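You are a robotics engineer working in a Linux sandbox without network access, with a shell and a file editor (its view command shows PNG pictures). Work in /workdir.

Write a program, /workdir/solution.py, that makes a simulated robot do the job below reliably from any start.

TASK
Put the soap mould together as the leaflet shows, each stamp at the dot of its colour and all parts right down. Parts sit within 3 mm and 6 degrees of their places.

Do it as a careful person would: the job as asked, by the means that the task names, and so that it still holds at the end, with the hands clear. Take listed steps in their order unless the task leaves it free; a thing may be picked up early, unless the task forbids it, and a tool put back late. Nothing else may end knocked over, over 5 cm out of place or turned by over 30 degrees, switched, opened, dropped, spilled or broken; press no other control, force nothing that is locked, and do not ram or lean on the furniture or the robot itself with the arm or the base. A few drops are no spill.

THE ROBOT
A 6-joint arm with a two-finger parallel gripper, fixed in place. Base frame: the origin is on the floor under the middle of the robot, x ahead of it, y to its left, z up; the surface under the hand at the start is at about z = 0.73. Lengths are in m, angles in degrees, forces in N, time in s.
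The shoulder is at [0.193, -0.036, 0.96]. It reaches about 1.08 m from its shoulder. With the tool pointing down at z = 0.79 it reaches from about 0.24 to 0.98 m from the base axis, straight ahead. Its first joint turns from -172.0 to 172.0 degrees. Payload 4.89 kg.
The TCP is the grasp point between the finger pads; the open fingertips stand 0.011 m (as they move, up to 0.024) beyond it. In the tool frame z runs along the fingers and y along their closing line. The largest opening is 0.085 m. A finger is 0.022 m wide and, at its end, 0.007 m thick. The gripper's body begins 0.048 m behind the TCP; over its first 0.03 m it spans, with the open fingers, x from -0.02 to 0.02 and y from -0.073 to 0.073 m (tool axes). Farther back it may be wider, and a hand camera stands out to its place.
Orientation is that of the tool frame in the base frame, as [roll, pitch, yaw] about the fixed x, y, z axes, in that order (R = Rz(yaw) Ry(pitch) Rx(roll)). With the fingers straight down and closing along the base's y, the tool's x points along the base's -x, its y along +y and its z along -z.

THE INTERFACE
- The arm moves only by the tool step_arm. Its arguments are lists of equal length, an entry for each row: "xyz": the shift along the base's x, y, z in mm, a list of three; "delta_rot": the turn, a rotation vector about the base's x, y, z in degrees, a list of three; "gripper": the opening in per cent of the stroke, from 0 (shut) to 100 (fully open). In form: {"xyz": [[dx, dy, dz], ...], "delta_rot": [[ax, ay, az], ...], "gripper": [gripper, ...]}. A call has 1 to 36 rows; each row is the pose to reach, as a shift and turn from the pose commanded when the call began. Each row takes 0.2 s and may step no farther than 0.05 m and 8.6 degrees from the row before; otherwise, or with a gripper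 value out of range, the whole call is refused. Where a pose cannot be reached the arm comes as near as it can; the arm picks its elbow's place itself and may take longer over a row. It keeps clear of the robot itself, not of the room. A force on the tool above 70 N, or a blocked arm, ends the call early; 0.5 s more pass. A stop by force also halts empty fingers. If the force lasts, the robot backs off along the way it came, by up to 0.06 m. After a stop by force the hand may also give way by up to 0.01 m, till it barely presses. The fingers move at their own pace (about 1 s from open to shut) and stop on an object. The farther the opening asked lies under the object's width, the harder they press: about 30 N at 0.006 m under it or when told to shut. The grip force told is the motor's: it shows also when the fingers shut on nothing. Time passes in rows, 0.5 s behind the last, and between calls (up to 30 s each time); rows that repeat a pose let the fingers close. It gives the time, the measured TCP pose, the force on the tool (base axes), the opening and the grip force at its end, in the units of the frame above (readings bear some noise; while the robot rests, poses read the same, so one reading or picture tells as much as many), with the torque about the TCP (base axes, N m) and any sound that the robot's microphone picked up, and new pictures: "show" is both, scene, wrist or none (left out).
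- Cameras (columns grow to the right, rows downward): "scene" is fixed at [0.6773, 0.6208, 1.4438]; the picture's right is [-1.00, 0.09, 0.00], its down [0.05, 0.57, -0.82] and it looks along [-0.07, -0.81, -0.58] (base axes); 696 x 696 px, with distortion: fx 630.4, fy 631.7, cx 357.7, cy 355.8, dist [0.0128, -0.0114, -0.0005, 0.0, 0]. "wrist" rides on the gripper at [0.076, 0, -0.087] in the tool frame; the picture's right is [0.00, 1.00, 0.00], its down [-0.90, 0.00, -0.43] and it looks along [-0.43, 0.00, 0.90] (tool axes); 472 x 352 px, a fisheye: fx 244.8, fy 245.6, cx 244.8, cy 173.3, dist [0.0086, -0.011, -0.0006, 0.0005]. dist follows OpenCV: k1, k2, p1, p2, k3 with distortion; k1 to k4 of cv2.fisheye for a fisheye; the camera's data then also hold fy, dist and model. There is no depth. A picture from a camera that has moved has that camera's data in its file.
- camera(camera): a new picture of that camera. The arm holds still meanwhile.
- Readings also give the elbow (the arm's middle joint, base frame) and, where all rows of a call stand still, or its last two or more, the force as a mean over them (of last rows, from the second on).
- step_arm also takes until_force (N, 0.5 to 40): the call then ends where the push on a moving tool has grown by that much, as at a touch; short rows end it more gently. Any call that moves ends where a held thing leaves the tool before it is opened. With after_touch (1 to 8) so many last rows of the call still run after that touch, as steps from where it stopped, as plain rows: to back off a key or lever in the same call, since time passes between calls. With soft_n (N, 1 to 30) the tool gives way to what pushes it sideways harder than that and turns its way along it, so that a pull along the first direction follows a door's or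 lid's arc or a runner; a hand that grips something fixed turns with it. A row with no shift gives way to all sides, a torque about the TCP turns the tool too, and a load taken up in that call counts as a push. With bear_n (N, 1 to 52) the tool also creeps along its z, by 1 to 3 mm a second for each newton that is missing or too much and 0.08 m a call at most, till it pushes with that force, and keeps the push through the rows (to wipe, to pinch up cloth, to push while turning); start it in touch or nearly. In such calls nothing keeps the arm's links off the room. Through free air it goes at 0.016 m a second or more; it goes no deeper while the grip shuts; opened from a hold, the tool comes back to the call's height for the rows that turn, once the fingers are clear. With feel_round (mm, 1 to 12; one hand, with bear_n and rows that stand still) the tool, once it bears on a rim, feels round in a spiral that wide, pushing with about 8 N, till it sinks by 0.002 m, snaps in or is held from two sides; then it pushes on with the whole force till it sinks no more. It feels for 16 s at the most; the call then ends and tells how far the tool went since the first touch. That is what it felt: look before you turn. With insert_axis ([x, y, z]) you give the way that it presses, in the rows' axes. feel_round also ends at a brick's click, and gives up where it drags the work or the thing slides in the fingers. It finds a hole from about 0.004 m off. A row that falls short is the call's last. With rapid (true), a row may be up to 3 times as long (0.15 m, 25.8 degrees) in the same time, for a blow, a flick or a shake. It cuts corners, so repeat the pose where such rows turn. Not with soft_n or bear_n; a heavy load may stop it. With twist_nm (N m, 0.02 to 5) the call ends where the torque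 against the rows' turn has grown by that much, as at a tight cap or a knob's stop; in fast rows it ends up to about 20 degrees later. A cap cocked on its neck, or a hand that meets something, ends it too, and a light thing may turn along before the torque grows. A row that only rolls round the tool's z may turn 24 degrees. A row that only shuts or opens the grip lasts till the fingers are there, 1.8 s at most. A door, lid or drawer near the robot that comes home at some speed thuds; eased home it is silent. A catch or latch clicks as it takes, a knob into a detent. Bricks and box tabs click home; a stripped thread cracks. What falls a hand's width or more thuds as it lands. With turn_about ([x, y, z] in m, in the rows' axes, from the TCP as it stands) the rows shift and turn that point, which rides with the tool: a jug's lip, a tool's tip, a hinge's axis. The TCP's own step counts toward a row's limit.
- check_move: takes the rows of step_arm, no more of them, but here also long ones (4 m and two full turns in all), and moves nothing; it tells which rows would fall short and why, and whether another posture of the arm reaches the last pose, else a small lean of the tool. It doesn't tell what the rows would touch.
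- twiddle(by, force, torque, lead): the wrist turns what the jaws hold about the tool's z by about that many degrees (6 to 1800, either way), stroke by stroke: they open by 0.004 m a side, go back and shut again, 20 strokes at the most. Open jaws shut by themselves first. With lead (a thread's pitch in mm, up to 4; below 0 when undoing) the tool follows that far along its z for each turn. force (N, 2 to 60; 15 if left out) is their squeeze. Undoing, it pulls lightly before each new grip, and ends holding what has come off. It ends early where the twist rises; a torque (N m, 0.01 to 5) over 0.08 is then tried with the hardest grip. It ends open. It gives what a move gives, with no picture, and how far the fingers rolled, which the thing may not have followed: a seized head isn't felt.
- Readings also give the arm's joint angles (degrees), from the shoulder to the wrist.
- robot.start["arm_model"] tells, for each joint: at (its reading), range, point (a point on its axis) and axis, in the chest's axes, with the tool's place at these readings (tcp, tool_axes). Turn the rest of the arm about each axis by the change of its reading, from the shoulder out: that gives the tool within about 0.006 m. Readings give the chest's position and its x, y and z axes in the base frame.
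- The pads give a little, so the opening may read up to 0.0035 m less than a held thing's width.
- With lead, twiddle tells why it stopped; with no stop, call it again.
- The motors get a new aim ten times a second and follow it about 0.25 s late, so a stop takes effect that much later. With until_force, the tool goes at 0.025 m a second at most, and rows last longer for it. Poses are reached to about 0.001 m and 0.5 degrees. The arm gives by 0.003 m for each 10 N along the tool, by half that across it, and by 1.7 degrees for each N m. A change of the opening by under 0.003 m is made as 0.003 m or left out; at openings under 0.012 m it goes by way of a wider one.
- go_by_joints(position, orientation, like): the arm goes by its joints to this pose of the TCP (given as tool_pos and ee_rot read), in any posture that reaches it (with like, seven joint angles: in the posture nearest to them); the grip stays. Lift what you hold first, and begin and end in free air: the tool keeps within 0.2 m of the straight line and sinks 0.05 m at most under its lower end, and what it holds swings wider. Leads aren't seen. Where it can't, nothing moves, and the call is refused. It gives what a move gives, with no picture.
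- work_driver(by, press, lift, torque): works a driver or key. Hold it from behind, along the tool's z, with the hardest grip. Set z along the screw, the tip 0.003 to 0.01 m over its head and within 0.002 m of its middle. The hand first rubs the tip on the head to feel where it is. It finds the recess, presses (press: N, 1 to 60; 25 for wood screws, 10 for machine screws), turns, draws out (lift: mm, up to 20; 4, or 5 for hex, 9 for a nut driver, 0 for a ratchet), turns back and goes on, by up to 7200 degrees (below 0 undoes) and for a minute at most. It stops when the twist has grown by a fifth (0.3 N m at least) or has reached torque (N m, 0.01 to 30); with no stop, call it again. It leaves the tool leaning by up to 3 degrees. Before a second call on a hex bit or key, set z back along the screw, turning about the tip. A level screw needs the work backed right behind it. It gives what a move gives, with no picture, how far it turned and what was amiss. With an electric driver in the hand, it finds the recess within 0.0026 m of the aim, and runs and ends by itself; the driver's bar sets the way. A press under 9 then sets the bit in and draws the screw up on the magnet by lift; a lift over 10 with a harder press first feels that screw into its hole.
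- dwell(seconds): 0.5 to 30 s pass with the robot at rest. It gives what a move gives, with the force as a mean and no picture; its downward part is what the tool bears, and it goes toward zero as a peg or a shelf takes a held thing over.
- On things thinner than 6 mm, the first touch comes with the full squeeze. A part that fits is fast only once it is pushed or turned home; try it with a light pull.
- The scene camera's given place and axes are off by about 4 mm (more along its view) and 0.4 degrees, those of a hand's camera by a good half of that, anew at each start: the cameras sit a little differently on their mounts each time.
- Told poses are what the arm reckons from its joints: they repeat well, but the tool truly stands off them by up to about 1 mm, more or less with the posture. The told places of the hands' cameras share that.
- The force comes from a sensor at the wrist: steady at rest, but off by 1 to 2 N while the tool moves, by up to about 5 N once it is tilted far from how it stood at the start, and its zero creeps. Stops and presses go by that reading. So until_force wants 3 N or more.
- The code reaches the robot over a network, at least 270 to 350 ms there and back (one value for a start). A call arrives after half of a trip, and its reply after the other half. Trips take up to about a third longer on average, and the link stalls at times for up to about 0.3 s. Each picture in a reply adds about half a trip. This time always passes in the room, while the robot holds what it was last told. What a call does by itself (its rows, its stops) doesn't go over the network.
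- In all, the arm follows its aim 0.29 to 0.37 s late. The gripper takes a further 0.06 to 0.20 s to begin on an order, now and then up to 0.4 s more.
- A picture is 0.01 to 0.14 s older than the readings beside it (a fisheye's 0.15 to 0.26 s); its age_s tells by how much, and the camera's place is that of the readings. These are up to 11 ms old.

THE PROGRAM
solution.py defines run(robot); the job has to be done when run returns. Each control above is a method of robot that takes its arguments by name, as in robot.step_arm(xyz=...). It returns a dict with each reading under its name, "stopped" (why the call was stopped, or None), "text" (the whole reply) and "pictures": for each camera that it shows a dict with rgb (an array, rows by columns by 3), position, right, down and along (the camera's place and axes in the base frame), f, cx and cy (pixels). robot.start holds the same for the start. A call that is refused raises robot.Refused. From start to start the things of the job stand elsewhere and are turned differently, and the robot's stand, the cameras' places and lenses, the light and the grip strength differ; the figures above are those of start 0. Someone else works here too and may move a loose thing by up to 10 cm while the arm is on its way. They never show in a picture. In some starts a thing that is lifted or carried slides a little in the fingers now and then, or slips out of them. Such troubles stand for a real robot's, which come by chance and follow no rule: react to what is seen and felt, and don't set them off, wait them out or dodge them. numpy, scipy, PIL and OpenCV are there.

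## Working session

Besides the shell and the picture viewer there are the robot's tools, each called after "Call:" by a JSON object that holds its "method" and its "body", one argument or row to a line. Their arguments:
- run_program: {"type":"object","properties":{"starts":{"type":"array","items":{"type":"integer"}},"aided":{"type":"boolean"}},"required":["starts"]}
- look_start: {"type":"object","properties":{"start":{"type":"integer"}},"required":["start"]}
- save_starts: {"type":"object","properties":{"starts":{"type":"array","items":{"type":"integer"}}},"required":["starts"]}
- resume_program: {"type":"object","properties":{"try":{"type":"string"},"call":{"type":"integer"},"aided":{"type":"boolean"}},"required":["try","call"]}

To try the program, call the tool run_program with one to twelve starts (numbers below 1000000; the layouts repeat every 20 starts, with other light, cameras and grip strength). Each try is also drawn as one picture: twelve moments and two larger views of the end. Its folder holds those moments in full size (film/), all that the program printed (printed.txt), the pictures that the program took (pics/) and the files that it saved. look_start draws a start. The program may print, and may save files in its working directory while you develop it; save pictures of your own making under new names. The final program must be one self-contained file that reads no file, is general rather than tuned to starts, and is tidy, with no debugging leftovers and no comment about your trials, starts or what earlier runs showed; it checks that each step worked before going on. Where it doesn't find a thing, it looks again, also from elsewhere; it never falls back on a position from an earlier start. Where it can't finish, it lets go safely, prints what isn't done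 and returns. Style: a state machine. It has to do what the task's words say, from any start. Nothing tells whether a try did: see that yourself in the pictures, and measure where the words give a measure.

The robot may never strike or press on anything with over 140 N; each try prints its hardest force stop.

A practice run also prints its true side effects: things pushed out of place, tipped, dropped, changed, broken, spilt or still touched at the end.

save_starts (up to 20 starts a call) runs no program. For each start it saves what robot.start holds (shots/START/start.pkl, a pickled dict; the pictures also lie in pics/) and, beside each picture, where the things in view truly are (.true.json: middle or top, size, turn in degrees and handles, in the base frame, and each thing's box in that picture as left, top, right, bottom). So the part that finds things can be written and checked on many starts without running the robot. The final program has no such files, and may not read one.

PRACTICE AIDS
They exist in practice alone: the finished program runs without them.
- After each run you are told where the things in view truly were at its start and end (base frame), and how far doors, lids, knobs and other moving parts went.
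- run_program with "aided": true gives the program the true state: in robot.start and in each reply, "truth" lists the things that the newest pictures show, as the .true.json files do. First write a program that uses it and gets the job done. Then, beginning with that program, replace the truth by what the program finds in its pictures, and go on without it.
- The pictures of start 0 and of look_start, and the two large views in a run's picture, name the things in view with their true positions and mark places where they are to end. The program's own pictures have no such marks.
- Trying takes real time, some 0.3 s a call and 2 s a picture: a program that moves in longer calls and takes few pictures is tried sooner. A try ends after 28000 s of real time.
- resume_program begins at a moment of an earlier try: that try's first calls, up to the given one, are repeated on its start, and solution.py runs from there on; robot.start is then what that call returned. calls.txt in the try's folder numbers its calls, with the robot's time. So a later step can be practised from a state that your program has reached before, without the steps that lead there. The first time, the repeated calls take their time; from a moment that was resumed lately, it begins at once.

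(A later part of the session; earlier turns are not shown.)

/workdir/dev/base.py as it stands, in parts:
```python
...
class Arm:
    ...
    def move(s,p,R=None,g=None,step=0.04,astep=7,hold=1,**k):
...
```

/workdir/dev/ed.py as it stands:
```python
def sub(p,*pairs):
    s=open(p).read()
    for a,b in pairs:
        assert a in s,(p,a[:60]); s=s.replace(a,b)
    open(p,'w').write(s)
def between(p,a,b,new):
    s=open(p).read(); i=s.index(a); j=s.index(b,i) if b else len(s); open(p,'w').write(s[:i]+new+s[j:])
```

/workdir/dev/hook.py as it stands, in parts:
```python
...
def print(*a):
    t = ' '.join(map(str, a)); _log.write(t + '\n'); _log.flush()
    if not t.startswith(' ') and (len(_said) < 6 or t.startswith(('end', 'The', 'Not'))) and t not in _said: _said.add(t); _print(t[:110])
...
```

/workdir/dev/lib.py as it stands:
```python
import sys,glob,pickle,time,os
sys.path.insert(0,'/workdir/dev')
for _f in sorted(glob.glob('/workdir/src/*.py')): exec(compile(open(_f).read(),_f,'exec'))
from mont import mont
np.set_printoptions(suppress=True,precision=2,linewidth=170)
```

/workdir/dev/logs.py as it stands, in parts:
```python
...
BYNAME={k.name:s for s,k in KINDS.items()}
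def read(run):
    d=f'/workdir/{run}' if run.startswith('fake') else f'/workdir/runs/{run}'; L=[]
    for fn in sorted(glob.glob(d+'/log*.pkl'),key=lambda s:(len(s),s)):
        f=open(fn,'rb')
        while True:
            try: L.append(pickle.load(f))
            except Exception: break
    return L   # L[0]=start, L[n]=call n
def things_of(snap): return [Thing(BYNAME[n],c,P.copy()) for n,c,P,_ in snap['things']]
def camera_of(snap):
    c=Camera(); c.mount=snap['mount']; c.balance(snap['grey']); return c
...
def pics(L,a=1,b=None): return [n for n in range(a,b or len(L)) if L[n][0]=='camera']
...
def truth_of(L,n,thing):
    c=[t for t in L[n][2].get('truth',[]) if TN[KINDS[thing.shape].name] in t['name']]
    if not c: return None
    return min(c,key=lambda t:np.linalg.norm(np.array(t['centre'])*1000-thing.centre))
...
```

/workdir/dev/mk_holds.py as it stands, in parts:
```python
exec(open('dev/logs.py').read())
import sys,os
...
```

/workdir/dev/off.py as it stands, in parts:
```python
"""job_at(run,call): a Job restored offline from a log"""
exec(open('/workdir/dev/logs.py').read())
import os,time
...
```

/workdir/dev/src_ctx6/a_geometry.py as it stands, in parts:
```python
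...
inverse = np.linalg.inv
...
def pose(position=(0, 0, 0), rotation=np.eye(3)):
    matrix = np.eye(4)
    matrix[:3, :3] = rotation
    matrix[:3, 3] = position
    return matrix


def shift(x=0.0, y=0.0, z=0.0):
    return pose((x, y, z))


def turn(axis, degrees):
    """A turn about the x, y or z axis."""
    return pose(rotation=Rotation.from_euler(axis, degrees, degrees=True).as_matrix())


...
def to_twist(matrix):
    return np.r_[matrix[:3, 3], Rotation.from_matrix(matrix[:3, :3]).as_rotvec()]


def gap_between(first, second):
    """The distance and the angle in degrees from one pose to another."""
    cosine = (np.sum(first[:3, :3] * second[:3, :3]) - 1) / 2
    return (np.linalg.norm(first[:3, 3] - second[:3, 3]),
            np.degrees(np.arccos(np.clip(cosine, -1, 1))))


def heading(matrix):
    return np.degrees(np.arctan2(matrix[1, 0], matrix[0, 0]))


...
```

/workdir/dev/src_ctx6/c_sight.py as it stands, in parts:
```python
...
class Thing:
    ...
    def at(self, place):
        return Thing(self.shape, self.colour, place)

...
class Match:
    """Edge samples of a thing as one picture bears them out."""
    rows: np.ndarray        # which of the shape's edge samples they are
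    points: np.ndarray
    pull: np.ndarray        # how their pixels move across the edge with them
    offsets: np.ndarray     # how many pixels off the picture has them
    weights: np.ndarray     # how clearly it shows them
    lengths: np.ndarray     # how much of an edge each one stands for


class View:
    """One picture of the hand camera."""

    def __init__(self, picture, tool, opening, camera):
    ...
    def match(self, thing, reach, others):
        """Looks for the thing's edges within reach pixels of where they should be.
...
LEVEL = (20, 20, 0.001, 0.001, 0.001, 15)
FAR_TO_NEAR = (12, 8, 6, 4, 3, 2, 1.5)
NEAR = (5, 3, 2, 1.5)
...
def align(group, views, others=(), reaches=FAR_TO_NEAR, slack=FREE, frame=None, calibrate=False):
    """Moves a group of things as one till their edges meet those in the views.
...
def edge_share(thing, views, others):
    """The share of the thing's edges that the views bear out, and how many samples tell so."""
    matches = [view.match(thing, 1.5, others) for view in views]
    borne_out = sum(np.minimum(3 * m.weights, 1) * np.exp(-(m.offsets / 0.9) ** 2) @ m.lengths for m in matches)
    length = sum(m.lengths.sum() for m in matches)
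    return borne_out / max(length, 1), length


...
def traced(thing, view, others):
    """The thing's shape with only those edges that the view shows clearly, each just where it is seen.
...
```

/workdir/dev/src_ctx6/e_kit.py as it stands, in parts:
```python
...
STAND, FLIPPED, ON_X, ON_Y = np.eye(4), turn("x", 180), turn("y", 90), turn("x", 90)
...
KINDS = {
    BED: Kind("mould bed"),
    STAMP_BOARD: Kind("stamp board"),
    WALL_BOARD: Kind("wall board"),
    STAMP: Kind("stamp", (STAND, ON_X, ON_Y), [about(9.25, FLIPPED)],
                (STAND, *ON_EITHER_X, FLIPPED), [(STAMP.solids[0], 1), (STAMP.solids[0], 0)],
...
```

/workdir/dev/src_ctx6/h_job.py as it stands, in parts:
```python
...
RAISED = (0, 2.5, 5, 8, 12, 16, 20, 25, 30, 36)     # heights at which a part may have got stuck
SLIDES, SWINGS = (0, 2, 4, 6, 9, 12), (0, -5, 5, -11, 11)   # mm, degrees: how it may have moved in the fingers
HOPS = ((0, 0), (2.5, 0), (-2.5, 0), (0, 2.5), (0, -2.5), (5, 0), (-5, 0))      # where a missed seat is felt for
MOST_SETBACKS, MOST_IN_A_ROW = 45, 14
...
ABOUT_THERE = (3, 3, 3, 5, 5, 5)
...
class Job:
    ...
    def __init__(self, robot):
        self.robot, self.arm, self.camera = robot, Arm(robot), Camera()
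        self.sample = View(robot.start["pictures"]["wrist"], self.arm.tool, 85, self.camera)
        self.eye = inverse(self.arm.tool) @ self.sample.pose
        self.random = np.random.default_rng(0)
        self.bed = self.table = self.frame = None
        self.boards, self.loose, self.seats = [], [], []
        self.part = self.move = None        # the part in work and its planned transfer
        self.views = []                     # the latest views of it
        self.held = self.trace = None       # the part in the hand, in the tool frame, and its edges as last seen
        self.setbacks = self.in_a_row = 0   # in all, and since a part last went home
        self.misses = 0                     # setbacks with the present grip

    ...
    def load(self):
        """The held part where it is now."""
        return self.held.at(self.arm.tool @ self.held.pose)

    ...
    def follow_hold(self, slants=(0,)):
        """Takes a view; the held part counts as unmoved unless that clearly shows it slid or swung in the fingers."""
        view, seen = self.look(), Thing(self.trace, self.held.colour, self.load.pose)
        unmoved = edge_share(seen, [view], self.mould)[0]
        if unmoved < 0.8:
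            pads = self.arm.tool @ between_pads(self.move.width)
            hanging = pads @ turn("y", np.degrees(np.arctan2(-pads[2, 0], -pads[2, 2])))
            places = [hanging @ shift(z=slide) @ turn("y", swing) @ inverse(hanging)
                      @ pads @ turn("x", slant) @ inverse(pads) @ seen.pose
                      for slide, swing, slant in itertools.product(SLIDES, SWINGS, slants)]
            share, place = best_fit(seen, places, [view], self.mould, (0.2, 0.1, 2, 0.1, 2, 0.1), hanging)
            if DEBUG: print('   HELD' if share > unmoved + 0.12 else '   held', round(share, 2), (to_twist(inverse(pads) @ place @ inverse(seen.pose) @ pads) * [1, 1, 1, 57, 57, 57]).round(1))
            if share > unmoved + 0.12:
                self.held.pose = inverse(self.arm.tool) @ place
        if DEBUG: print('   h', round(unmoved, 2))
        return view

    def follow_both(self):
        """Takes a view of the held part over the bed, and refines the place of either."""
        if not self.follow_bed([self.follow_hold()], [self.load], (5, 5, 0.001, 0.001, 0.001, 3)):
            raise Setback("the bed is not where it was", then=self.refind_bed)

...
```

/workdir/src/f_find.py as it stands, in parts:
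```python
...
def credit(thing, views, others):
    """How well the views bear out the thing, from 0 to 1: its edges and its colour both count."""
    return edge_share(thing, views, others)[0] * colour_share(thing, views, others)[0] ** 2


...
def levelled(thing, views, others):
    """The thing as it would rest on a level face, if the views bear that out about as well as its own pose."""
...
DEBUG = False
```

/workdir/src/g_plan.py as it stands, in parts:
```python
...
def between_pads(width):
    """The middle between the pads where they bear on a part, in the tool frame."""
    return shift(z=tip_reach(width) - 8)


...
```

```bash
cd /workdir && cat > dev/t_hold2.py <<'E'
import pickle,numpy as np
np.set_printoptions(suppress=True,precision=1,linewidth=170)
R=sum((pickle.load(open(f'dev/hold_res{i}.pkl','rb')) for i in (0,1)),[])
R.sort(key=lambda r:(r['name'],r['run'],r['call']))
print(len(R))
for r in R:
    d=r['d']; real=d is not None and (np.linalg.norm(d[:3])>2.2 or abs(d[3])>2.8)
    if (r['e1']-r['e0']>0.25 and r['n']>3) or real:
        print(r['name'][:5],r['run'],r['call'],r['state'][:2],r['ref'],'u %.2f %.2f %.2f n %d/%d e %.2f %.2f'%(r['u0'],r['u'],r['share'],r['n'],r['N'],r['e0'],r['e1']),r['dc'].round().astype(int),'%.0f°'%r['tw'][4],'| REAL' if real else '|',None if d is None else d.round().astype(int))
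E
python3 dev/t_hold2.py
```

```text
595
divid 49 613 ca 0 u 0.38 0.49 0.70 n 6/25 e 0.15 0.83 [ 0  0 12] -11° | [0 0 0 0]
long  31 180 li 1 u 0.37 0.44 0.79 n 8/60 e 0.04 0.93 [0 0 2] -3° | REAL [0 0 5 0]
long  31 184 in 1 u 0.46 0.50 0.80 n 6/60 e 0.02 0.90 [-1  0  1] -3° | REAL [ 0  0  6 -1]
long  31 334 li 1 u 0.33 0.33 0.56 n 26/99 e 0.02 0.77 [1 0 0] 2° | [2 1 1 1]
long  31 336 li 1 u 0.31 0.32 0.49 n 26/99 e 0.04 0.70 [0 0 2] 3° | REAL [ 3  0  1 -1]
long  31 340 in 1 u 0.31 0.35 0.47 n 27/99 e 0.05 0.64 [0 0 1] 4° | REAL [2 1 1 0]
long  35 914 li 1 u 0.38 0.50 0.78 n 34/101 e 0.15 0.64 [ 0  0 -3] 3° | REAL [ 0  0 -3  2]
long  35 917 ca 1 u 0.17 0.29 0.71 n 79/101 e 0.20 0.70 [ 0  0 -6] 6° | REAL [-1  0 -7  1]
long  35 921 ca 1 u 0.14 0.28 0.67 n 76/101 e 0.16 0.62 [ 1  0 -7] 9° | REAL [-1  1 -7 -7]
long  35 1151 se 1 u 0.80 0.83 0.89 n 6/128 e 0.25 0.87 [ 0  0 -1] -1° | [ 0  1 -2  1]
long  35 1173 ca 1 u 0.73 0.74 0.81 n 12/116 e 0.14 0.53 [ 0  0 -1] -1° | [-1  0 -1  1]
long  37 357 ca 0 u 0.20 0.37 0.45 n 60/115 e 0.15 0.39 [-1  0  4] -6° | REAL [ 0  0 12  1]
long  37 637 li 1 u 0.48 0.50 0.89 n 14/107 e 0.06 0.80 [-1  0  0] -5° | REAL [0 1 1 5]
long  37 640 ca 1 u 0.26 0.27 0.82 n 76/107 e 0.16 0.85 [-2  0  3] -10° | REAL [-2  0  0  6]
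long  37 643 li 1 u 0.22 0.21 0.82 n 77/103 e 0.15 0.87 [-3  0  1] -14° | REAL [-3  0  0 -7]
long  37 677 li 1 u 0.37 0.37 0.81 n 52/122 e 0.18 0.84 [ 2  0 -1] 6° | REAL [ 1  0 -1  4]
long  37 680 ca 1 u 0.19 0.29 0.40 n 75/124 e 0.19 0.33 [ 3  0 -1] 10° | REAL [ 3  0 -1  6]
long  37 682 li 1 u 0.16 0.16 0.41 n 91/120 e 0.12 0.40 [4 0 0] 13° | REAL [  4   1  -1 -10]
long  37 709 li 1 u 0.12 0.12 0.49 n 47/91 e 0.09 0.50 [1 0 0] 5° | REAL [-1  0 -1  6]
long  37 712 ca 1 u 0.05 0.05 0.14 n 51/91 e 0.04 0.16 [4 0 1] 12° | REAL [ 0  0 -1  8]
long  37 715 se 1 u 0.06 0.07 0.18 n 42/91 e 0.10 0.18 [-7  0  6] 11° | REAL [ 0 -1 -1 13]
long  38 248 ca 0 u 0.11 0.12 0.19 n 127/204 e 0.12 0.16 [ 1  0 12] 0° | REAL [ 0  8  5 25]
long  38 251 se 1 u 0.20 0.20 0.27 n 14/22 e 0.25 0.30 [-2  0 12] -10° | REAL [  0   1   0 -57]
long  39 242 li 1 u 0.54 0.58 0.81 n 30/133 e 0.20 0.76 [-2  0  4] -3° | REAL [ 0 -1  3  3]
long  39 244 li 1 u 0.44 0.50 0.82 n 27/133 e 0.15 0.83 [-2  0  4] -3° | REAL [-1  0  4 -3]
long  39 248 in 1 u 0.41 0.45 0.86 n 37/133 e 0.12 0.79 [-2  0  4] -4° | REAL [-1 -1  4 -3]
long  43 218 li 1 u 0.24 0.45 0.75 n 21/56 e 0.18 0.65 [2 0 3] 1° | REAL [ 1  0  3 -1]
long  43 220 li 1 u 0.18 0.19 0.62 n 33/56 e 0.15 0.70 [1 0 2] -1° | REAL [0 0 3 0]
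long  43 224 in 1 u 0.29 0.48 0.68 n 16/56 e 0.26 0.59 [3 0 4] 2° | REAL [ 1 -1  3 -1]
pin 31 372 ca 0 u 0.65 0.66 0.67 n 0/21 e 0.00 0.00 [0 0 0] 0° | REAL [ 0  0 85  0]
pin 31 374 li 1 u 0.48 0.48 0.48 n 0/38 e 0.00 0.00 [0 0 0] 1° | REAL [167 229  18   0]
pin 31 376 li 1 u 0.54 0.55 0.55 n 0/38 e 0.00 0.00 [0 0 0] -0° | REAL [168 229  -3   0]
pin 31 403 ca 0 u 0.84 0.89 0.91 n 0/23 e 0.00 0.00 [0 0 0] -0° | REAL [ 1  1 85  0]
pin 31 405 li 1 u 0.65 0.66 0.66 n 0/36 e 0.00 0.00 [0 0 0] -0° | REAL [-162  183   17    0]
pin 31 407 li 1 u 0.66 0.67 0.67 n 0/38 e 0.00 0.00 [0 0 0] 1° | REAL [-161  183   -3    0]
pin 32 362 ca 0 u 0.63 0.70 0.70 n 0/29 e 0.00 0.00 [0 0 0] 0° | REAL [ 0  0 84  0]
pin 32 364 li 1 u 0.66 0.67 0.69 n 0/44 e 0.52 0.21 [0 0 0] -1° | REAL [-113 -214   20    0]
pin 32 366 li 1 u 0.70 0.70 0.74 n 0/43 e 0.00 0.00 [0 0 0] -1° | REAL [-114 -214   -1    0]
pin 32 420 ca 0 u 0.64 0.73 0.74 n 0/26 e 0.00 0.00 [0 0 0] -0° | REAL [  8 -13  84   0]
pin 32 422 li 1 u 0.62 0.62 0.64 n 0/43 e 0.00 0.00 [0 0 0] -0° | REAL [122   0  19   0]
pin 32 424 li 1 u 0.73 0.72 0.73 n 0/43 e 0.00 0.00 [0 0 0] -0° | REAL [120   1  -1   0]
pin 35 251 ca 0 u 0.52 0.75 0.89 n 0/26 e 0.00 0.00 [0 0 0] -0° | REAL [ 1  1 85  0]
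pin 35 253 li 1 u 0.53 0.58 0.61 n 0/38 e 0.00 0.00 [0 0 0] 0° | REAL [-16  44  18   0]
pin 35 255 li 1 u 0.69 0.70 0.70 n 0/38 e 0.00 0.00 [0 0 0] 0° | REAL [-17  43  -3   0]
pin 35 281 ca 0 u 0.68 0.68 0.70 n 0/26 e 0.00 0.00 [0 0 0] -0° | REAL [ 0 -1 84  0]
pin 35 283 li 1 u 0.70 0.72 0.71 n 0/35 e 0.00 0.00 [0 0 0] 0° | REAL [206 131  19   0]
pin 35 285 li 1 u 0.77 0.77 0.79 n 0/35 e 0.00 0.00 [0 0 0] 0° | REAL [204 132  -2   0]
pin 35 586 ca 0 u 0.74 0.78 0.81 n 0/16 e 0.00 0.00 [0 0 0] 0° | REAL [ 2  4 88  0]
pin 35 588 li 1 u 0.78 0.78 0.79 n 0/26 e 0.00 0.00 [0 0 0] 0° | REAL [19  2 -4  0]
pin 35 590 li 1 u 0.65 0.66 0.66 n 0/27 e 0.00 0.00 [0 0 0] 0° | REAL [ 18   2 -25   0]
pin 35 594 in 1 u 0.70 0.71 0.73 n 0/26 e 0.00 0.00 [0 0 0] -0° | REAL [ 19   2 -34   0]
pin 37 394 ca 0 u 0.70 0.81 0.83 n 0/25 e 0.00 0.00 [0 0 0] -0° | REAL [-1  0 83  0]
pin 37 396 li 1 u 0.64 0.64 0.66 n 0/37 e 0.00 0.00 [0 0 0] -0° | REAL [-290  -29   19    0]
pin 37 398 li 1 u 0.66 0.68 0.70 n 0/37 e 0.00 0.00 [0 0 0] 0° | REAL [-287  -28   -1    0]
pin 37 424 ca 0 u 0.55 0.58 0.62 n 2/22 e 0.35 0.63 [-2  0  0] -5° | REAL [-1 -1 83  0]
pin 37 426 li 1 u 0.73 0.74 0.74 n 0/32 e 0.00 0.00 [0 0 0] -0° | REAL [-28 -43  18   0]
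pin 37 428 li 1 u 0.73 0.73 0.74 n 0/32 e 0.00 0.00 [0 0 0] -0° | REAL [-24 -42  -2   0]
pin 37 432 in 1 u 0.63 0.65 0.66 n 0/33 e 0.00 0.00 [0 0 0] 0° | REAL [-23 -43 -10   0]
pin 38 313 ca 0 u 0.64 0.60 0.66 n 0/23 e 0.00 0.00 [0 0 0] -0° | REAL [ 0 -1 85  0]
pin 38 315 li 1 u 0.56 0.56 0.57 n 0/41 e 0.00 0.00 [0 0 0] 0° | REAL [205 141  18   0]
pin 38 317 li 1 u 0.55 0.56 0.58 n 0/41 e 0.00 0.00 [0 0 0] 0° | REAL [206 140  -2   0]
pin 38 343 ca 0 u 0.22 0.27 0.61 n 15/28 e 0.05 0.73 [ 0  0 -1] 0° | [0 0 0 1]
pin 38 372 ca 0 u 0.69 0.76 0.79 n 0/24 e 0.00 0.00 [0 0 0] 0° | REAL [-1  1 84  0]
pin 38 374 li 1 u 0.58 0.58 0.60 n 3/38 e 0.02 0.78 [2 0 0] 3° | REAL [-102 -160    0    0]
pin 38 376 li 1 u 0.55 0.55 0.56 n 0/38 e 0.00 0.00 [0 0 0] 0° | REAL [-102 -160  -20    0]
pin 39 302 ca 0 u 0.80 0.83 0.84 n 0/27 e 0.00 0.00 [0 0 0] -0° | REAL [ 0  0 85  0]
pin 39 304 li 1 u 0.82 0.82 0.83 n 0/39 e 0.00 0.00 [0 0 0] 0° | REAL [ 135 -313   17    0]
pin 39 306 li 1 u 0.72 0.75 0.77 n 0/39 e 0.00 0.00 [0 0 0] 1° | REAL [ 135 -313   -3    0]
pin 39 332 ca 0 u 0.65 0.75 0.80 n 0/27 e 0.00 0.00 [0 0 0] 0° | REAL [ 0  0 85  0]
pin 39 334 li 1 u 0.78 0.78 0.78 n 0/45 e 0.00 0.00 [0 0 0] 0° | REAL [-194  230   20    0]
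pin 39 336 li 1 u 0.72 0.72 0.72 n 0/45 e 0.00 0.00 [0 0 0] 0° | REAL [-193  229   -2    0]
pin 43 250 ca 0 u 0.57 0.76 0.82 n 0/25 e 0.00 0.00 [0 0 0] 1° | REAL [ 0  0 84  0]
pin 43 252 li 1 u 0.71 0.72 0.74 n 0/37 e 0.00 0.00 [0 0 0] -0° | REAL [-35 -30  20   0]
pin 43 254 li 1 u 0.79 0.79 0.82 n 0/37 e 0.00 0.00 [0 0 0] -0° | REAL [-34 -29  -2   0]
pin 43 309 ca 0 u 0.60 0.62 0.68 n 0/29 e 0.00 0.00 [0 0 0] 1° | REAL [ 0  0 84  0]
pin 43 311 li 1 u 0.77 0.78 0.79 n 0/38 e 0.00 0.00 [0 0 0] -0° | REAL [-31 -88  -2   0]
pin 43 313 li 1 u 0.77 0.77 0.78 n 0/38 e 0.00 0.00 [0 0 0] -0° | REAL [-30 -87 -23   0]
pin 49 364 ca 0 u 0.82 0.85 0.86 n 0/27 e 0.00 0.00 [0 0 0] 0° | REAL [ 0  0 84  0]
pin 49 366 li 1 u 0.74 0.74 0.76 n 0/41 e 0.00 0.00 [0 0 0] 0° | REAL [-206 -132   18    0]
pin 49 368 li 1 u 0.71 0.72 0.75 n 0/42 e 0.00 0.00 [0 0 0] 1° | REAL [-205 -132   -2    0]
pin 49 423 ca 0 u 0.58 0.71 0.74 n 0/28 e 0.00 0.00 [0 0 0] -0° | REAL [ 0  0 84  0]
pin 49 425 li 1 u 0.76 0.76 0.76 n 0/37 e 0.00 0.00 [0 0 0] 0° | REAL [-59  80  19   0]
pin 49 427 li 1 u 0.83 0.83 0.84 n 0/39 e 0.00 0.00 [0 0 0] 0° | REAL [-60  80  -1   0]
short 37 554 li 1 u 0.72 0.76 0.85 n 3/34 e 0.03 0.83 [0 0 1] 1° | [0 1 0 0]
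short 38 459 li 1 u 0.70 0.71 0.78 n 5/43 e 0.50 0.97 [1 0 6] 6° | [ 0  0 -1  0]
stamp 31 120 in 1 u 0.53 0.53 0.88 n 31/89 e 0.15 0.87 [-1  0  1] -4° | [0 0 1 0]
stamp 32 114 li 1 u 0.68 0.72 0.76 n 0/51 e 0.00 0.00 [0 0 0] 1° | REAL [-1  0  1 11]
stamp 32 116 li 1 u 0.62 0.67 0.73 n 0/51 e 0.00 0.00 [0 0 0] 1° | REAL [ 0 -1  0 11]
stamp 32 120 in 1 u 0.61 0.67 0.72 n 0/52 e 0.00 0.00 [1 0 1] 4° | REAL [ 0  0  0 11]
stamp 33 56 in 1 u 0.68 0.68 0.84 n 31/103 e 0.12 0.80 [0 0 1] -2° | [ 0  0 -1  2]
stamp 33 157 in 1 u 0.78 0.83 0.93 n 30/101 e 0.64 0.93 [ 1  0 12] 5° | [0 0 1 2]
stamp 35 88 in 1 u 0.65 0.67 0.91 n 29/100 e 0.10 0.99 [-1  0  1] -2° | [0 0 0 0]
stamp 37 79 in 1 u 0.73 0.75 0.96 n 4/24 e 0.65 0.96 [ 0  0 13] 0° | [-1  0  0  0]
stamp 37 234 ca 0 u 0.23 0.24 0.27 n 3/34 e 0.55 0.51 [0 0 4] 11° | REAL [-1  0  2  3]
stamp 39 56 in 1 u 0.89 0.90 1.00 n 3/67 e 0.10 0.99 [ 0  0 12] 0° | [1 0 0 0]
stamp 39 117 li 1 u 0.45 0.51 0.89 n 13/86 e 0.00 0.87 [1 0 1] 3° | REAL [ 0 -1  2  3]
stamp 39 119 li 1 u 0.24 0.56 0.83 n 74/85 e 0.56 0.84 [-3  0  7] -14° | [ 0  0  2 -2]
stamp 39 123 in 1 u 0.39 0.53 0.99 n 30/85 e 0.32 0.99 [ 2  0 12] 11° | [ 1 -1  1  1]
stamp 43 82 li 1 u 0.12 0.12 0.89 n 54/67 e 0.09 0.92 [0 0 3] -1° | REAL [0 0 3 0]
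stamp 43 84 li 1 u 0.10 0.10 0.88 n 54/67 e 0.06 0.90 [0 0 4] -1° | REAL [0 0 3 0]
stamp 43 88 in 1 u 0.21 0.21 0.87 n 55/67 e 0.20 0.89 [0 0 3] -1° | REAL [0 0 3 0]
stamp 43 150 li 1 u 0.73 0.80 0.86 n 0/85 e 0.00 0.00 [0 0 0] -3° | REAL [ 0  0  0 -4]
stamp 43 154 in 1 u 0.72 0.77 0.85 n 0/85 e 0.00 0.00 [0 0 0] -4° | REAL [ 1  0  0 -3]
stamp 46 119 li 1 u 0.77 0.73 0.80 n 30/71 e 0.51 0.76 [-1  0  0] -5° | [0 0 0 0]
stamp 46 123 in 1 u 0.79 0.78 0.88 n 27/70 e 0.63 0.89 [ 1  0 14] 11° | [ 0 -1  0  0]
yoke 31 706 ca 0 u 0.50 0.59 0.72 n 12/58 e 0.20 0.91 [1 0 0] 2° | [0 0 0 1]
yoke 31 708 li 1 u 0.52 0.54 0.66 n 4/59 e 0.12 0.66 [0 0 2] -1° | [-1  0  0  1]
yoke 32 724 li 1 u 0.80 0.81 0.85 n 6/59 e 0.43 0.69 [ 0  0 -1] 1° | [0 0 1 0]
yoke 38 661 in 1 u 0.44 0.57 0.69 n 4/54 e 0.04 0.91 [0 0 1] 2° | [ 0  0  0 -1]
yoke 43 603 li 1 u 0.63 0.69 0.82 n 6/58 e 0.04 0.97 [ 0  0 -1] 1° | [0 0 0 0]
yoke 43 660 li 1 u 0.43 0.43 0.84 n 11/59 e 0.06 0.98 [0 0 5] -1° | REAL [ 1 -1  4 -1]
yoke 49 680 se 1 u 0.27 0.33 0.70 n 32/60 e 0.19 0.78 [2 0 2] 12° | REAL [ 0  0  4 -1]
yoke 49 683 ca 1 u 0.35 0.37 0.77 n 32/60 e 0.18 0.80 [2 0 2] 12° | REAL [ 0 -1  5  0]
yoke 49 686 se 1 u 0.20 0.21 0.56 n 36/60 e 0.16 0.55 [-4  0  9] -11° | REAL [ 1 -1  4  0]
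```

```bash
cd /workdir && cat > /tmp/e.py <<'E'
exec(open('dev/ed.py').read())
sub('src/c_sight.py',
('''    lengths: np.ndarray     # how much of an edge each one stands for
''','''    lengths: np.ndarray     # how much of an edge each one stands for

    @property
    def borne_out(self):
        return np.minimum(3 * self.weights, 1) * np.exp(-(self.offsets / 0.9) ** 2)
'''),
('''    borne_out = sum(np.minimum(3 * m.weights, 1) * np.exp(-(m.offsets / 0.9) ** 2) @ m.lengths for m in matches)
    length = sum(m.lengths.sum() for m in matches)
    return borne_out / max(length, 1), length
''','''    length = sum(match.lengths.sum() for match in matches)
    return sum(match.borne_out @ match.lengths for match in matches) / max(length, 1), length
'''))
open('src/c_sight.py','a').write('''

def motion_evidence(before, after, view, others):
    """How clearly the view shows that traced edges have moved so; positive where it is beyond doubt.

    Only edges count that the motion would shift in the picture, and a greater motion needs more of them.
    """
    old, new = (view.match(thing, 1.5, others) for thing in (before, after))
    _, were, are = np.intersect1d(old.rows, new.rows, return_indices=True)
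    shifted, found = np.ones(len(old.rows)), np.zeros(len(old.rows))
    shifted[were] = abs(np.sum(new.pull[are] * (new.points[are] - old.points[were]), 1)) > 1.3
    found[were] = new.borne_out[are]
    size = np.linalg.norm(after.centre - before.centre) + gap_between(before.pose, after.pose)[1]
    return (old.lengths * shifted) @ (found - 1.6 * old.borne_out - 0.1) - 2.5 - 0.25 * size


def motion_in_hand(seen, pads, slants, view, others):
    """How traced edges have slid down or swung between the pads, as a motion in the base frame."""
    seen = seen.at(seen.pose)
    align([seen], [view], others, (2, 2, 1.5), SOFT_PADS, pads)
    hanging = pads @ turn("y", np.degrees(np.arctan2(-pads[2, 0], -pads[2, 2])))
    fits = [seen.at(hanging @ shift(z=slide) @ turn("y", swing) @ inverse(hanging)
                    @ pads @ turn("x", slant) @ inverse(pads) @ seen.pose)
            for slide, swing, slant in itertools.product(SLIDES, SWINGS, slants)]
    for fit in fits:
        align([fit], [view], others, (2, 2, 1.5), BETWEEN_PADS, hanging)
    evidence = [motion_evidence(seen, fit, view, others) for fit in fits]
    if DEBUG and max(evidence) > -1.5: print('   HELD' if max(evidence) > 0 else '   held', round(max(evidence), 1), (to_twist(inverse(pads) @ fits[np.argmax(evidence)].pose @ inverse(seen.pose) @ pads) * [1, 1, 1, 57, 57, 57]).round(1))
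    return fits[np.argmax(evidence)].pose @ inverse(seen.pose) if max(evidence) > 0 else np.eye(4)
''')
sub('src/c_sight.py',('''FAR_TO_NEAR = (12''','''SOFT_PADS = (0.2, 0.5, 0.2, 0.7, 0.2, 0.7)
BETWEEN_PADS = (0.2, 0.1, 2, 0.1, 2, 0.1)
SLIDES, SWINGS = (0, 2, 4, 6, 9, 12), (0, -5, 5, -11, 11)   # mm, degrees: how a held part may have moved
FAR_TO_NEAR = (12'''))
sub('src/h_job.py',('SLIDES, SWINGS = (0, 2, 4, 6, 9, 12), (0, -5, 5, -11, 11)   # mm, degrees: how it may have moved in the fingers\n',''))
between('src/h_job.py','        unmoved = edge_share(seen','    def follow_both','''        if edge_share(seen, [view], self.mould)[0] < 0.8:
            motion = motion_in_hand(seen, self.arm.tool @ between_pads(self.move.width), slants, view, self.mould)
            self.held.pose = inverse(self.arm.tool) @ motion @ seen.pose
        return view

''')
E
python3 /tmp/e.py; grep -n "^DEBUG" src/*; cat > dev/t_hold.py <<'E'
exec(open('dev/logs.py').read())
import sys
def mk(c,cam):
    p=dict(c[2]['pictures']['wrist']); p['rgb']=cv2.imdecode(p['rgb'],1)
    return View(p,c[3]['tool'],c[3]['opening'],cam)
cams={}
for fn in sorted(glob.glob('dev/holds_015_*.pkl'))[int(sys.argv[1])::2]:
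  for ep in pickle.load(open(fn,'rb')):
    if ep['run'] not in cams: cams={ep['run']:camera_of(ep['pics'][0][3])}
    cam=cams[ep['run']]; V=[mk(c,cam) for c in ep['pics']]
    T=[(Thing(BYNAME[a],b,P),w) for a,b,P,w in ep['part']]; part=[t for t,w in T if w][0]; others=[t for t,w in T if not w]
    nb=min(i for i,t in enumerate(T) if t[0].colour=='board'); mould=[t for t,w in T[:nb]]
    tool=lambda k: V[k].told@inverse(V[0].told)@ep['pics'][0][3]['tool']
    tr=traced(part,V[0],others); held=ep['held']; rows=[]; show_=False
    for k in range(1,len(V)):
        seen=Thing(tr,part.colour,tool(k)@held); st=ep['pics'][k][3]['state']
        if edge_share(seen,[V[k]],mould)[0]<.8: held=inverse(tool(k))@motion_in_hand(seen,tool(k)@between_pads(ep['width']),(0,),V[k],mould)@seen.pose
        if st=='carry': tr=traced(part.at(tool(k)@held),V[k],())
        dc=part.at(held).centre-part.at(ep['held']).centre; an=np.degrees(to_twist(held@inverse(ep['held']))[4]); d=ep['d'][k]
        if d is not None and np.linalg.norm(d[:3])>18 and ep['name']=='pin': d=None
        show_|=np.linalg.norm(dc)>.5 or abs(an)>1 or d is not None and (np.linalg.norm(d[:3])>2.5)
        rows.append(f"{st[:2]} {dc[0]:.0f},{dc[2]:.0f},{an:.0f}° "+('' if d is None else f"({d[0]:.0f},{d[2]:.0f},{d[3]:.0f})"))
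    if show_: print(ep['name'][:5],ep['run'][-2:],ep['n'],' | '.join(rows))
E
(OMP_NUM_THREADS=1 python3 dev/t_hold.py 0 & OMP_NUM_THREADS=1 python3 dev/t_hold.py 1; wait) | sort
```

```text
src/f_find.py:289:DEBUG = False
long  31 173 ca 0,0,-0° (0,-0,-0) | li 0,0,0° (0,-0,0) | li -1,1,-3° (0,5,-0) | in -1,1,-3° (1,5,-1)
long  31 329 ca -0,0,-0° (0,1,-0) | li 0,1,2° (2,1,1) | li 0,1,2° (3,1,-1) | in 1,-0,3° (2,2,-1)
long  35 909 ca -0,-0,-0° (-1,0,1) | li 1,-2,5° (-1,-3,3) | ca 0,-6,9° (-2,-7,1) | ca 0,-6,9° (-1,-7,-7)
long  37 355 ca 0,13,-0° (0,12,1) | li 0,13,-0° (0,13,1) | li 0,13,-0° (1,13,1) | in 0,13,-0° (0,12,1)
long  37 632 ca -0,-0,0° (0,0,0) | li -1,-1,-5° (-0,1,6) | ca -2,-0,-13° (-1,0,7) | li -2,-0,-13° (-3,-0,-7)
long  37 672 ca -0,-0,0° (0,-0,1) | li 3,4,10° (1,-1,5) | ca 3,4,10° (3,-1,7) | li 3,4,10° (4,-1,-9)
long  37 704 ca 0,0,-0° (1,-0,-1) | li 2,1,6° (-0,-1,5) | ca 1,0,5° (1,-2,7) | se 1,0,5° (1,-1,12)
long  38 245 ca -0,0,0° (0,5,25) | se 0,0,0° (-0,5,-32)
long  39 237 ca 0,0,-0° (-1,-1,-0) | li -2,3,-3° (-1,2,3) | li -2,3,-3° (-1,3,-3) | in -2,3,-3° (-2,3,-4)
long  43 213 ca 0,0,-0° (0,0,1) | li -0,1,-2° (2,3,-0) | li -0,1,-2° (1,3,1) | in -0,1,-2° (1,3,-0)
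pin 38 341 ca 0,-1,0° (0,-0,1) | li 0,-1,0° (-0,-0,1) | li 0,-1,0° (1,-1,1)
short 38 430 ca -1,1,-0° (0,-0,-0) | se -1,1,-0° (-0,-0,1)
stamp 35 77 ca -0,0,-0° (-0,0,-0) | li 0,0,-0° (-0,-0,-0) | li 0,0,-0° (-0,-0,-0) | in -0,1,-2° (0,-0,-0)
stamp 37 232 ca 0,-0,0° (-1,2,3) | li 0,-0,0° (-1,2,4) | li 0,0,0° (-1,2,4) | in 0,0,0° (-1,2,4)
stamp 39 112 ca 1,-1,3° (0,-0,-0) | li 1,-1,5° (-0,2,3) | li 1,-1,5° (0,2,-2) | in 1,0,3° (1,1,1)
stamp 43 77 ca -0,-0,-0° (-0,0,-0) | li -0,3,-1° (0,3,-0) | li -0,3,-1° (-0,3,0) | in -0,3,-1° (0,3,0)
yoke 31 704 ca 1,-0,2° (0,-0,1) | li 0,1,1° (-1,0,2) | li 0,1,1° (-0,0,2)
yoke 38 651 ca 0,-0,-0° (1,-1,1) | li 0,-0,-0° (1,-0,1) | li -0,0,0° (0,-0,0) | in 0,1,2° (1,-1,0)
yoke 38 683 ca -0,-0,-0° (0,0,-0) | li -0,-0,-0° (-0,-0,1) | li -0,-0,-0° (0,0,1)
yoke 43 599 ca -0,0,0° (1,0,2) | li 0,-1,1° (0,-0,2) | li 0,-1,1° (1,-0,1)
yoke 43 654 ca -0,-0,0° (-0,-0,1) | li -0,-0,0° (1,0,1) | li -0,4,-1° (1,4,-0)
yoke 49 674 ca -0,0,0° (1,-0,0) | se 2,1,1° (1,4,-0) | ca 2,1,1° (1,4,0) | se 2,1,1° (1,4,-0)
yoke 49 753 ca -0,0,-0° (0,-0,0) | li -0,0,-0° (0,0,1) | li -0,0,-0° (0,0,1)
```

```bash
cd /workdir && cat > dev/mk_insp.py <<'E'
"""collects inspect and verify episodes"""
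exec(open('dev/logs.py').read())
import sys,os
for run in sorted(r for r in os.listdir('runs') if r[:3] in sys.argv[1].split(',') and os.path.exists(f'runs/{r}/log0.pkl')):
    L=read(run); out=[]; ep=None
    marks=[(l.split()[1],int(l.split()[3])) for l in open(f'runs/{run}/log.txt') if l.startswith(' >')]
    for (st,a),(_,b) in zip(marks,marks[1:]+[('',len(L)-2)]):
        if st in('inspect','verify','final_check'):
            ns=pics(L,a+1,min(b+1,len(L)-1))
            if ns: out.append(dict(run=run,state=st,a=a,b=b,nums=ns,pics=[L[n] for n in ns],before=L[a+1][3],after=L[min(b+1,len(L)-1)][3]))
    pickle.dump(out,open(f'dev/insp_{run}.pkl','wb')); print(run,len(out))
E
python3 dev/mk_insp.py 015; rm dev/holds_015_*.pkl; du -sh dev/insp_*; cat > dev/eps.py <<'E'
exec(open('/workdir/dev/logs.py').read())
def mk(c,cam):
    p=dict(c[2]['pictures']['wrist']); p['rgb']=cv2.imdecode(p['rgb'],1)
    return View(p,c[3]['tool'],c[3]['opening'],cam)
def episodes(pat='015',state=None,name=None,half=None):
    fns=sorted(glob.glob(f'/workdir/dev/insp_{pat}*.pkl'))
    for fn in fns if half is None else fns[half::2]:
        cam=None
        for ep in pickle.load(open(fn,'rb')):
            if state and ep['state'] not in state: continue
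            T=things_of(ep['before']); w=[r[3] for r in ep['before']['things']]
            ep['part']=T[w.index(True)] if True in w else None
            if name and (not ep['part'] or KINDS[ep['part'].shape].name not in name): continue
            cam=cam or camera_of(ep['pics'][0][3]); ep['views']=[mk(c,cam) for c in ep['pics']]
            ep['others']=[t for t in T if t is not ep['part']]; ep['bed']=T[0]; ep['mould']=T[:min(i for i,t in enumerate(T) if t.colour=='board')]
            ep['truth']=ep['part'] and truth_of([ep['pics'][-1]],0,ep['part']); ep['tag']=f"{ep['run'][-2:]} {ep['a']}"
            yield ep
E
cat > dev/t_twin.py <<'E'
exec(open('dev/eps.py').read())
for ep in episodes(state=('inspect','verify'),name=('long wall',),half=int(sys.argv[1])):
    p,V,O,t=ep['part'],ep['views'],ep['others'],ep['truth']
    align([p],V,O,(8,6,*NEAR),ABOUT_THERE); tilt0=np.degrees(np.arccos(abs(p.pose[2,:3]).max()))
    p=levelled(p,V,O)
    tw=[p.at(p.pose@x) for x in (STAND,*KINDS[p.shape].twins)]
    for x in tw: align([x],V,O,NEAR)
    print(ep['tag'],ep['state'][:3],len(V),'tilt0 %.0f'%tilt0,'up',p.pose[2,:3].round(1),np.array([credit(x,V,O) for x in tw]),'dyaw',t and [int((heading(x.pose)-t['yaw']+180)%360-180) for x in tw],t and t['tilt'])
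E
(OMP_NUM_THREADS=1 python3 dev/t_twin.py 0 & OMP_NUM_THREADS=1 python3 dev/t_twin.py 1; wait) | sort
```

```text
015_start31 38
015_start32 40
015_start33 10
015_start35 53
015_start37 36
015_start38 39
015_start39 48
015_start43 39
015_start46 26
015_start49 42
24M	dev/insp_015_start31.pkl
28M	dev/insp_015_start32.pkl
6.8M	dev/insp_015_start33.pkl
41M	dev/insp_015_start35.pkl
27M	dev/insp_015_start37.pkl
29M	dev/insp_015_start38.pkl
32M	dev/insp_015_start39.pkl
23M	dev/insp_015_start43.pkl
23M	dev/insp_015_start46.pkl
28M	dev/insp_015_start49.pkl
31 162 ins 2 tilt0 0 up [0. 0. 1.] [0.78 0.67 0.72 0.71] dyaw [0, 0, 179, 179] 0
31 224 ins 2 tilt0 0 up [-0.  0.  1.] [0.64 0.46 0.55 0.53] dyaw [0, 0, 179, 179] 0
31 254 ver 3 tilt0 1 up [0. 0. 1.] [0.71 0.55 0.63 0.6 ] dyaw [0, 0, 179, 179] 0
31 261 ins 4 tilt0 9 up [-0.   1.  -0.1] [0.56 0.53 0.52 0.56] dyaw [0, 0, 179, 179] 98
31 314 ins 4 tilt0 0 up [ 1. -0.  0.] [0.39 0.28 0.31 0.35] dyaw [14, -44, 138, -166] 90
31 351 ver 3 tilt0 6 up [-0. -0.  1.] [0.52 0.47 0.47 0.47] dyaw [0, 0, 179, 179] 0
32 252 ins 2 tilt0 0 up [0. 0. 1.] [0.83 0.65 0.72 0.74] dyaw [0, 0, -179, -179] 0
32 280 ver 3 tilt0 2 up [-0.  0.  1.] [0.73 0.56 0.68 0.61] dyaw [0, 0, 179, 179] 0
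32 287 ins 4 tilt0 6 up [-0.   1.  -0.1] [0.77 0.6  0.64 0.73] dyaw [0, 0, 179, 179] 95
32 314 ins 2 tilt0 0 up [ 1. -0.  0.] [0.72 0.61 0.65 0.67] dyaw [55, 14, -143, 168] 90
32 342 ver 3 tilt0 3 up [ 0. -0.  1.] [0.57 0.45 0.5  0.53] dyaw [0, 0, 179, 179] 0
33 166 ins 2 tilt0 0 up [-0.  0.  1.] [0.79 0.66 0.7  0.73] dyaw [0, 0, 179, 179] 0
33 199 ver 3 tilt0 1 up [0. 0. 1.] [0.63 0.5  0.52 0.57] dyaw [0, 0, 179, 179] 0
35 1031 ins 4 tilt0 0 up [-1.  0.  0.] [0.46 0.42 0.41 0.46] dyaw [-86, -127, 43, 96] 90
35 1064 ins 4 tilt0 0 up [-1.  0. -0.] [0.45 0.43 0.45 0.44] dyaw [-30, -93, -117, 105] 90
35 1097 ins 2 tilt0 0 up [-1. -0. -0.] [0.5  0.51 0.51 0.53] dyaw [-3, -61, 137, 172] 90
35 1126 ins 2 tilt0 0 up [-1. -0. -0.] [0.51 0.51 0.51 0.52] dyaw [12, -124, -62, -173] 90
35 1155 ins 2 tilt0 0 up [-1.  0. -0.] [0.51 0.44 0.43 0.52] dyaw [-33, -30, 159, 130] 90
35 1185 ins 2 tilt0 0 up [-1. -0.  0.] [0.66 0.56 0.63 0.57] dyaw [-151, -147, 34, 28] 90
35 163 ins 2 tilt0 0 up [-0.  0.  1.] [0.79 0.62 0.69 0.7 ] dyaw [0, 0, 179, 179] 0
35 191 ver 3 tilt0 0 up [-0.  0.  1.] [0.57 0.46 0.49 0.52] dyaw [0, 0, 179, 179] 0
35 198 ins 2 tilt0 5 up [0.1 0.1 1. ] [0.7  0.62 0.67 0.65] dyaw [0, 0, -179, -179] 6
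35 227 ver 3 tilt0 4 up [-0.  0.  1.] [0.46 0.34 0.35 0.36] dyaw [0, 0, 179, 179] 0
35 898 ins 2 tilt0 6 up [-0.   0.1  1. ] [0.36 0.29 0.34 0.31] dyaw [0, 0, 179, 179] 7
35 930 ins 2 tilt0 0 up [ 1. -0. -0.] [0.55 0.49 0.5  0.54] dyaw [-57, 112, -62, 136] 90
35 971 ins 4 tilt0 23 up [ 0.   0.9 -0.4] [0.73 0.62 0.64 0.69] dyaw [0, 0, 179, 179] 113
35 997 ins 4 tilt0 0 up [-1. -0. -0.] [0.59 0.53 0.53 0.57] dyaw [75, 138, -65, -121] 90
37 285 ins 2 tilt0 18 up [-0.  0.  1.] [0.66 0.57 0.61 0.61] dyaw [0, 0, -179, -179] 0
37 336 ver 3 tilt0 1 up [-0. -0.  1.] [0.51 0.45 0.43 0.56] dyaw [179, 179, 0, 0] 0
37 343 ins 2 tilt0 0 up [-0.  0.  1.] [0.74 0.63 0.69 0.67] dyaw [0, 0, 179, 179] 0
37 374 ver 3 tilt0 1 up [-0.  0.  1.] [0.66 0.52 0.57 0.57] dyaw [0, 0, 179, 179] 0
37 621 ins 2 tilt0 4 up [0. 0. 1.] [0.47 0.38 0.42 0.4 ] dyaw [0, 0, 179, 179] 4
37 653 ins 4 tilt0 0 up [-0.  0.  1.] [0.54 0.47 0.52 0.47] dyaw [0, 0, 179, 179] 0
37 692 ins 2 tilt0 0 up [-1.  0.  0.] [0.74 0.64 0.71 0.66] dyaw [-115, -147, 32, 67] 90
37 719 ins 4 tilt0 0 up [-1.  0. -0.] [0.07 0.07 0.07 0.07] dyaw [47, -128, 54, -12] 68
37 776 ins 4 tilt0 13 up [-0.1 -0.2  1. ] [0.37 0.36 0.37 0.34] dyaw [179, 179, 0, 0] 89
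37 809 ins 4 tilt0 16 up [0.1 0.3 1. ] [0.23 0.26 0.24 0.24] dyaw [0, 0, 179, 179] 89
37 841 ins 6 tilt0 8 up [ 0.1 -1.  -0.1] [0.31 0.31 0.36 0.28] dyaw [0, 0, 179, 179] 89
38 163 ins 2 tilt0 0 up [-0.  0.  1.] [0.74 0.57 0.66 0.64] dyaw [0, 0, 179, 179] 0
38 190 ver 3 tilt0 4 up [-0. -0.  1.] [0.59 0.51 0.55 0.55] dyaw [0, 0, 179, 179] 0
38 197 ins 6 tilt0 28 up [ 0.1 -0.9  0.5] [0.07 0.09 0.11 0.06] dyaw [0, 0, 179, 179] 4
38 233 ins 2 tilt0 4 up [ 0.  -0.1  1. ] [0.54 0.41 0.47 0.47] dyaw [0, 0, 179, 179] 4
38 255 ins 2 tilt0 0 up [-0.  0.  1.] [0.59 0.45 0.52 0.49] dyaw [0, 0, 179, 179] 0
38 289 ver 3 tilt0 0 up [ 0. -0.  1.] [0.53 0.47 0.48 0.47] dyaw [0, 0, 179, 179] 0
39 189 ins 2 tilt0 0 up [-0. -0.  1.] [0.85 0.69 0.73 0.79] dyaw [0, 0, 179, 179] 0
39 216 ver 3 tilt0 7 up [-0. -0.  1.] [0.65 0.46 0.51 0.58] dyaw [0, 0, -179, -179] 0
39 223 ins 2 tilt0 0 up [-0. -0.  1.] [0.85 0.69 0.75 0.77] dyaw [0, 0, 179, 179] 0
39 253 ver 3 tilt0 3 up [0. 0. 1.] [0.74 0.61 0.63 0.57] dyaw [0, 0, -179, -179] 0
43 166 ins 2 tilt0 0 up [-0.  0.  1.] [0.86 0.67 0.76 0.75] dyaw [0, 0, -179, -179] 0
43 194 ver 3 tilt0 1 up [ 0. -0.  1.] [0.76 0.59 0.69 0.66] dyaw [0, 0, 179, 179] 0
43 201 ins 2 tilt0 6 up [-0.1 -0.1  1. ] [0.86 0.66 0.77 0.72] dyaw [0, 0, -179, -179] 7
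43 229 ver 3 tilt0 0 up [-0.  0.  1.] [0.84 0.62 0.72 0.76] dyaw [0, 0, 179, 179] 0
46 236 ins 2 tilt0 0 up [0. 0. 1.] [0.76 0.61 0.69 0.69] dyaw [0, 0, -179, -179] 0
46 264 ver 3 tilt0 0 up [-0. -0.  1.] [0.5  0.4  0.45 0.45] dyaw [0, 0, 179, 179] 0
46 271 ins 4 tilt0 8 up [-0.   1.  -0.1] [0.55 0.48 0.46 0.55] dyaw [0, 0, -179, -179] 97
46 304 ins 4 tilt0 7 up [-0.   1.  -0.1] [0.55 0.48 0.5  0.52] dyaw [0, 0, -179, -179] 97
46 337 ins 4 tilt0 8 up [-0.   1.  -0.1] [0.55 0.48 0.49 0.54] dyaw [0, 0, -179, -179] 97
46 370 ins 4 tilt0 8 up [-0.   1.  -0.1] [0.61 0.47 0.5  0.58] dyaw [0, 0, -179, -179] 97
46 403 ins 4 tilt0 8 up [-0.   1.  -0.1] [0.61 0.47 0.48 0.57] dyaw [0, 0, -179, -179] 97
46 436 ins 4 tilt0 8 up [-0.   1.  -0.1] [0.56 0.46 0.47 0.53] dyaw [0, 0, -179, -179] 97
46 469 ins 4 tilt0 8 up [-0.   1.  -0.1] [0.55 0.49 0.49 0.54] dyaw [0, 0, -179, -179] 97
46 502 ins 4 tilt0 8 up [-0.   1.  -0.1] [0.57 0.43 0.45 0.56] dyaw [0, 0, -179, -179] 97
46 535 ins 4 tilt0 8 up [-0.   1.  -0.1] [0.56 0.43 0.43 0.54] dyaw [0, 0, -179, -179] 97
46 568 ins 4 tilt0 8 up [-0.   1.  -0.1] [0.61 0.49 0.47 0.6 ] dyaw [0, 0, -179, -179] 97
46 601 ins 4 tilt0 8 up [-0.   1.  -0.1] [0.6  0.5  0.5  0.59] dyaw [0, 0, -179, -179] 97
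46 634 ins 6 tilt0 8 up [-0.   1.  -0.1] [0.54 0.44 0.46 0.51] dyaw [0, 0, -179, -179] 97
46 670 ins 4 tilt0 8 up [-0.   1.  -0.1] [0.56 0.47 0.45 0.54] dyaw [0, 0, -179, -179] 97
46 703 ins 4 tilt0 7 up [-0.   1.  -0.1] [0.57 0.48 0.5  0.54] dyaw [0, 0, -179, -179] 97
49 242 ins 2 tilt0 0 up [-0.  0.  1.] [0.84 0.65 0.71 0.76] dyaw [0, 0, -179, -179] 0
49 281 ins 2 tilt0 0 up [-0.  0.  1.] [0.76 0.63 0.67 0.7 ] dyaw [0, 0, 179, 179] 0
49 305 ver 3 tilt0 1 up [-0. -0.  1.] [0.71 0.53 0.61 0.6 ] dyaw [0, 0, 179, 179] 0
49 312 ins 2 tilt0 0 up [ 0. -0.  1.] [0.72 0.55 0.58 0.66] dyaw [0, 0, 179, 179] 0
49 344 ver 3 tilt0 0 up [0. 0. 1.] [0.6  0.47 0.5  0.53] dyaw [0, 0, 179, 179] 0
```

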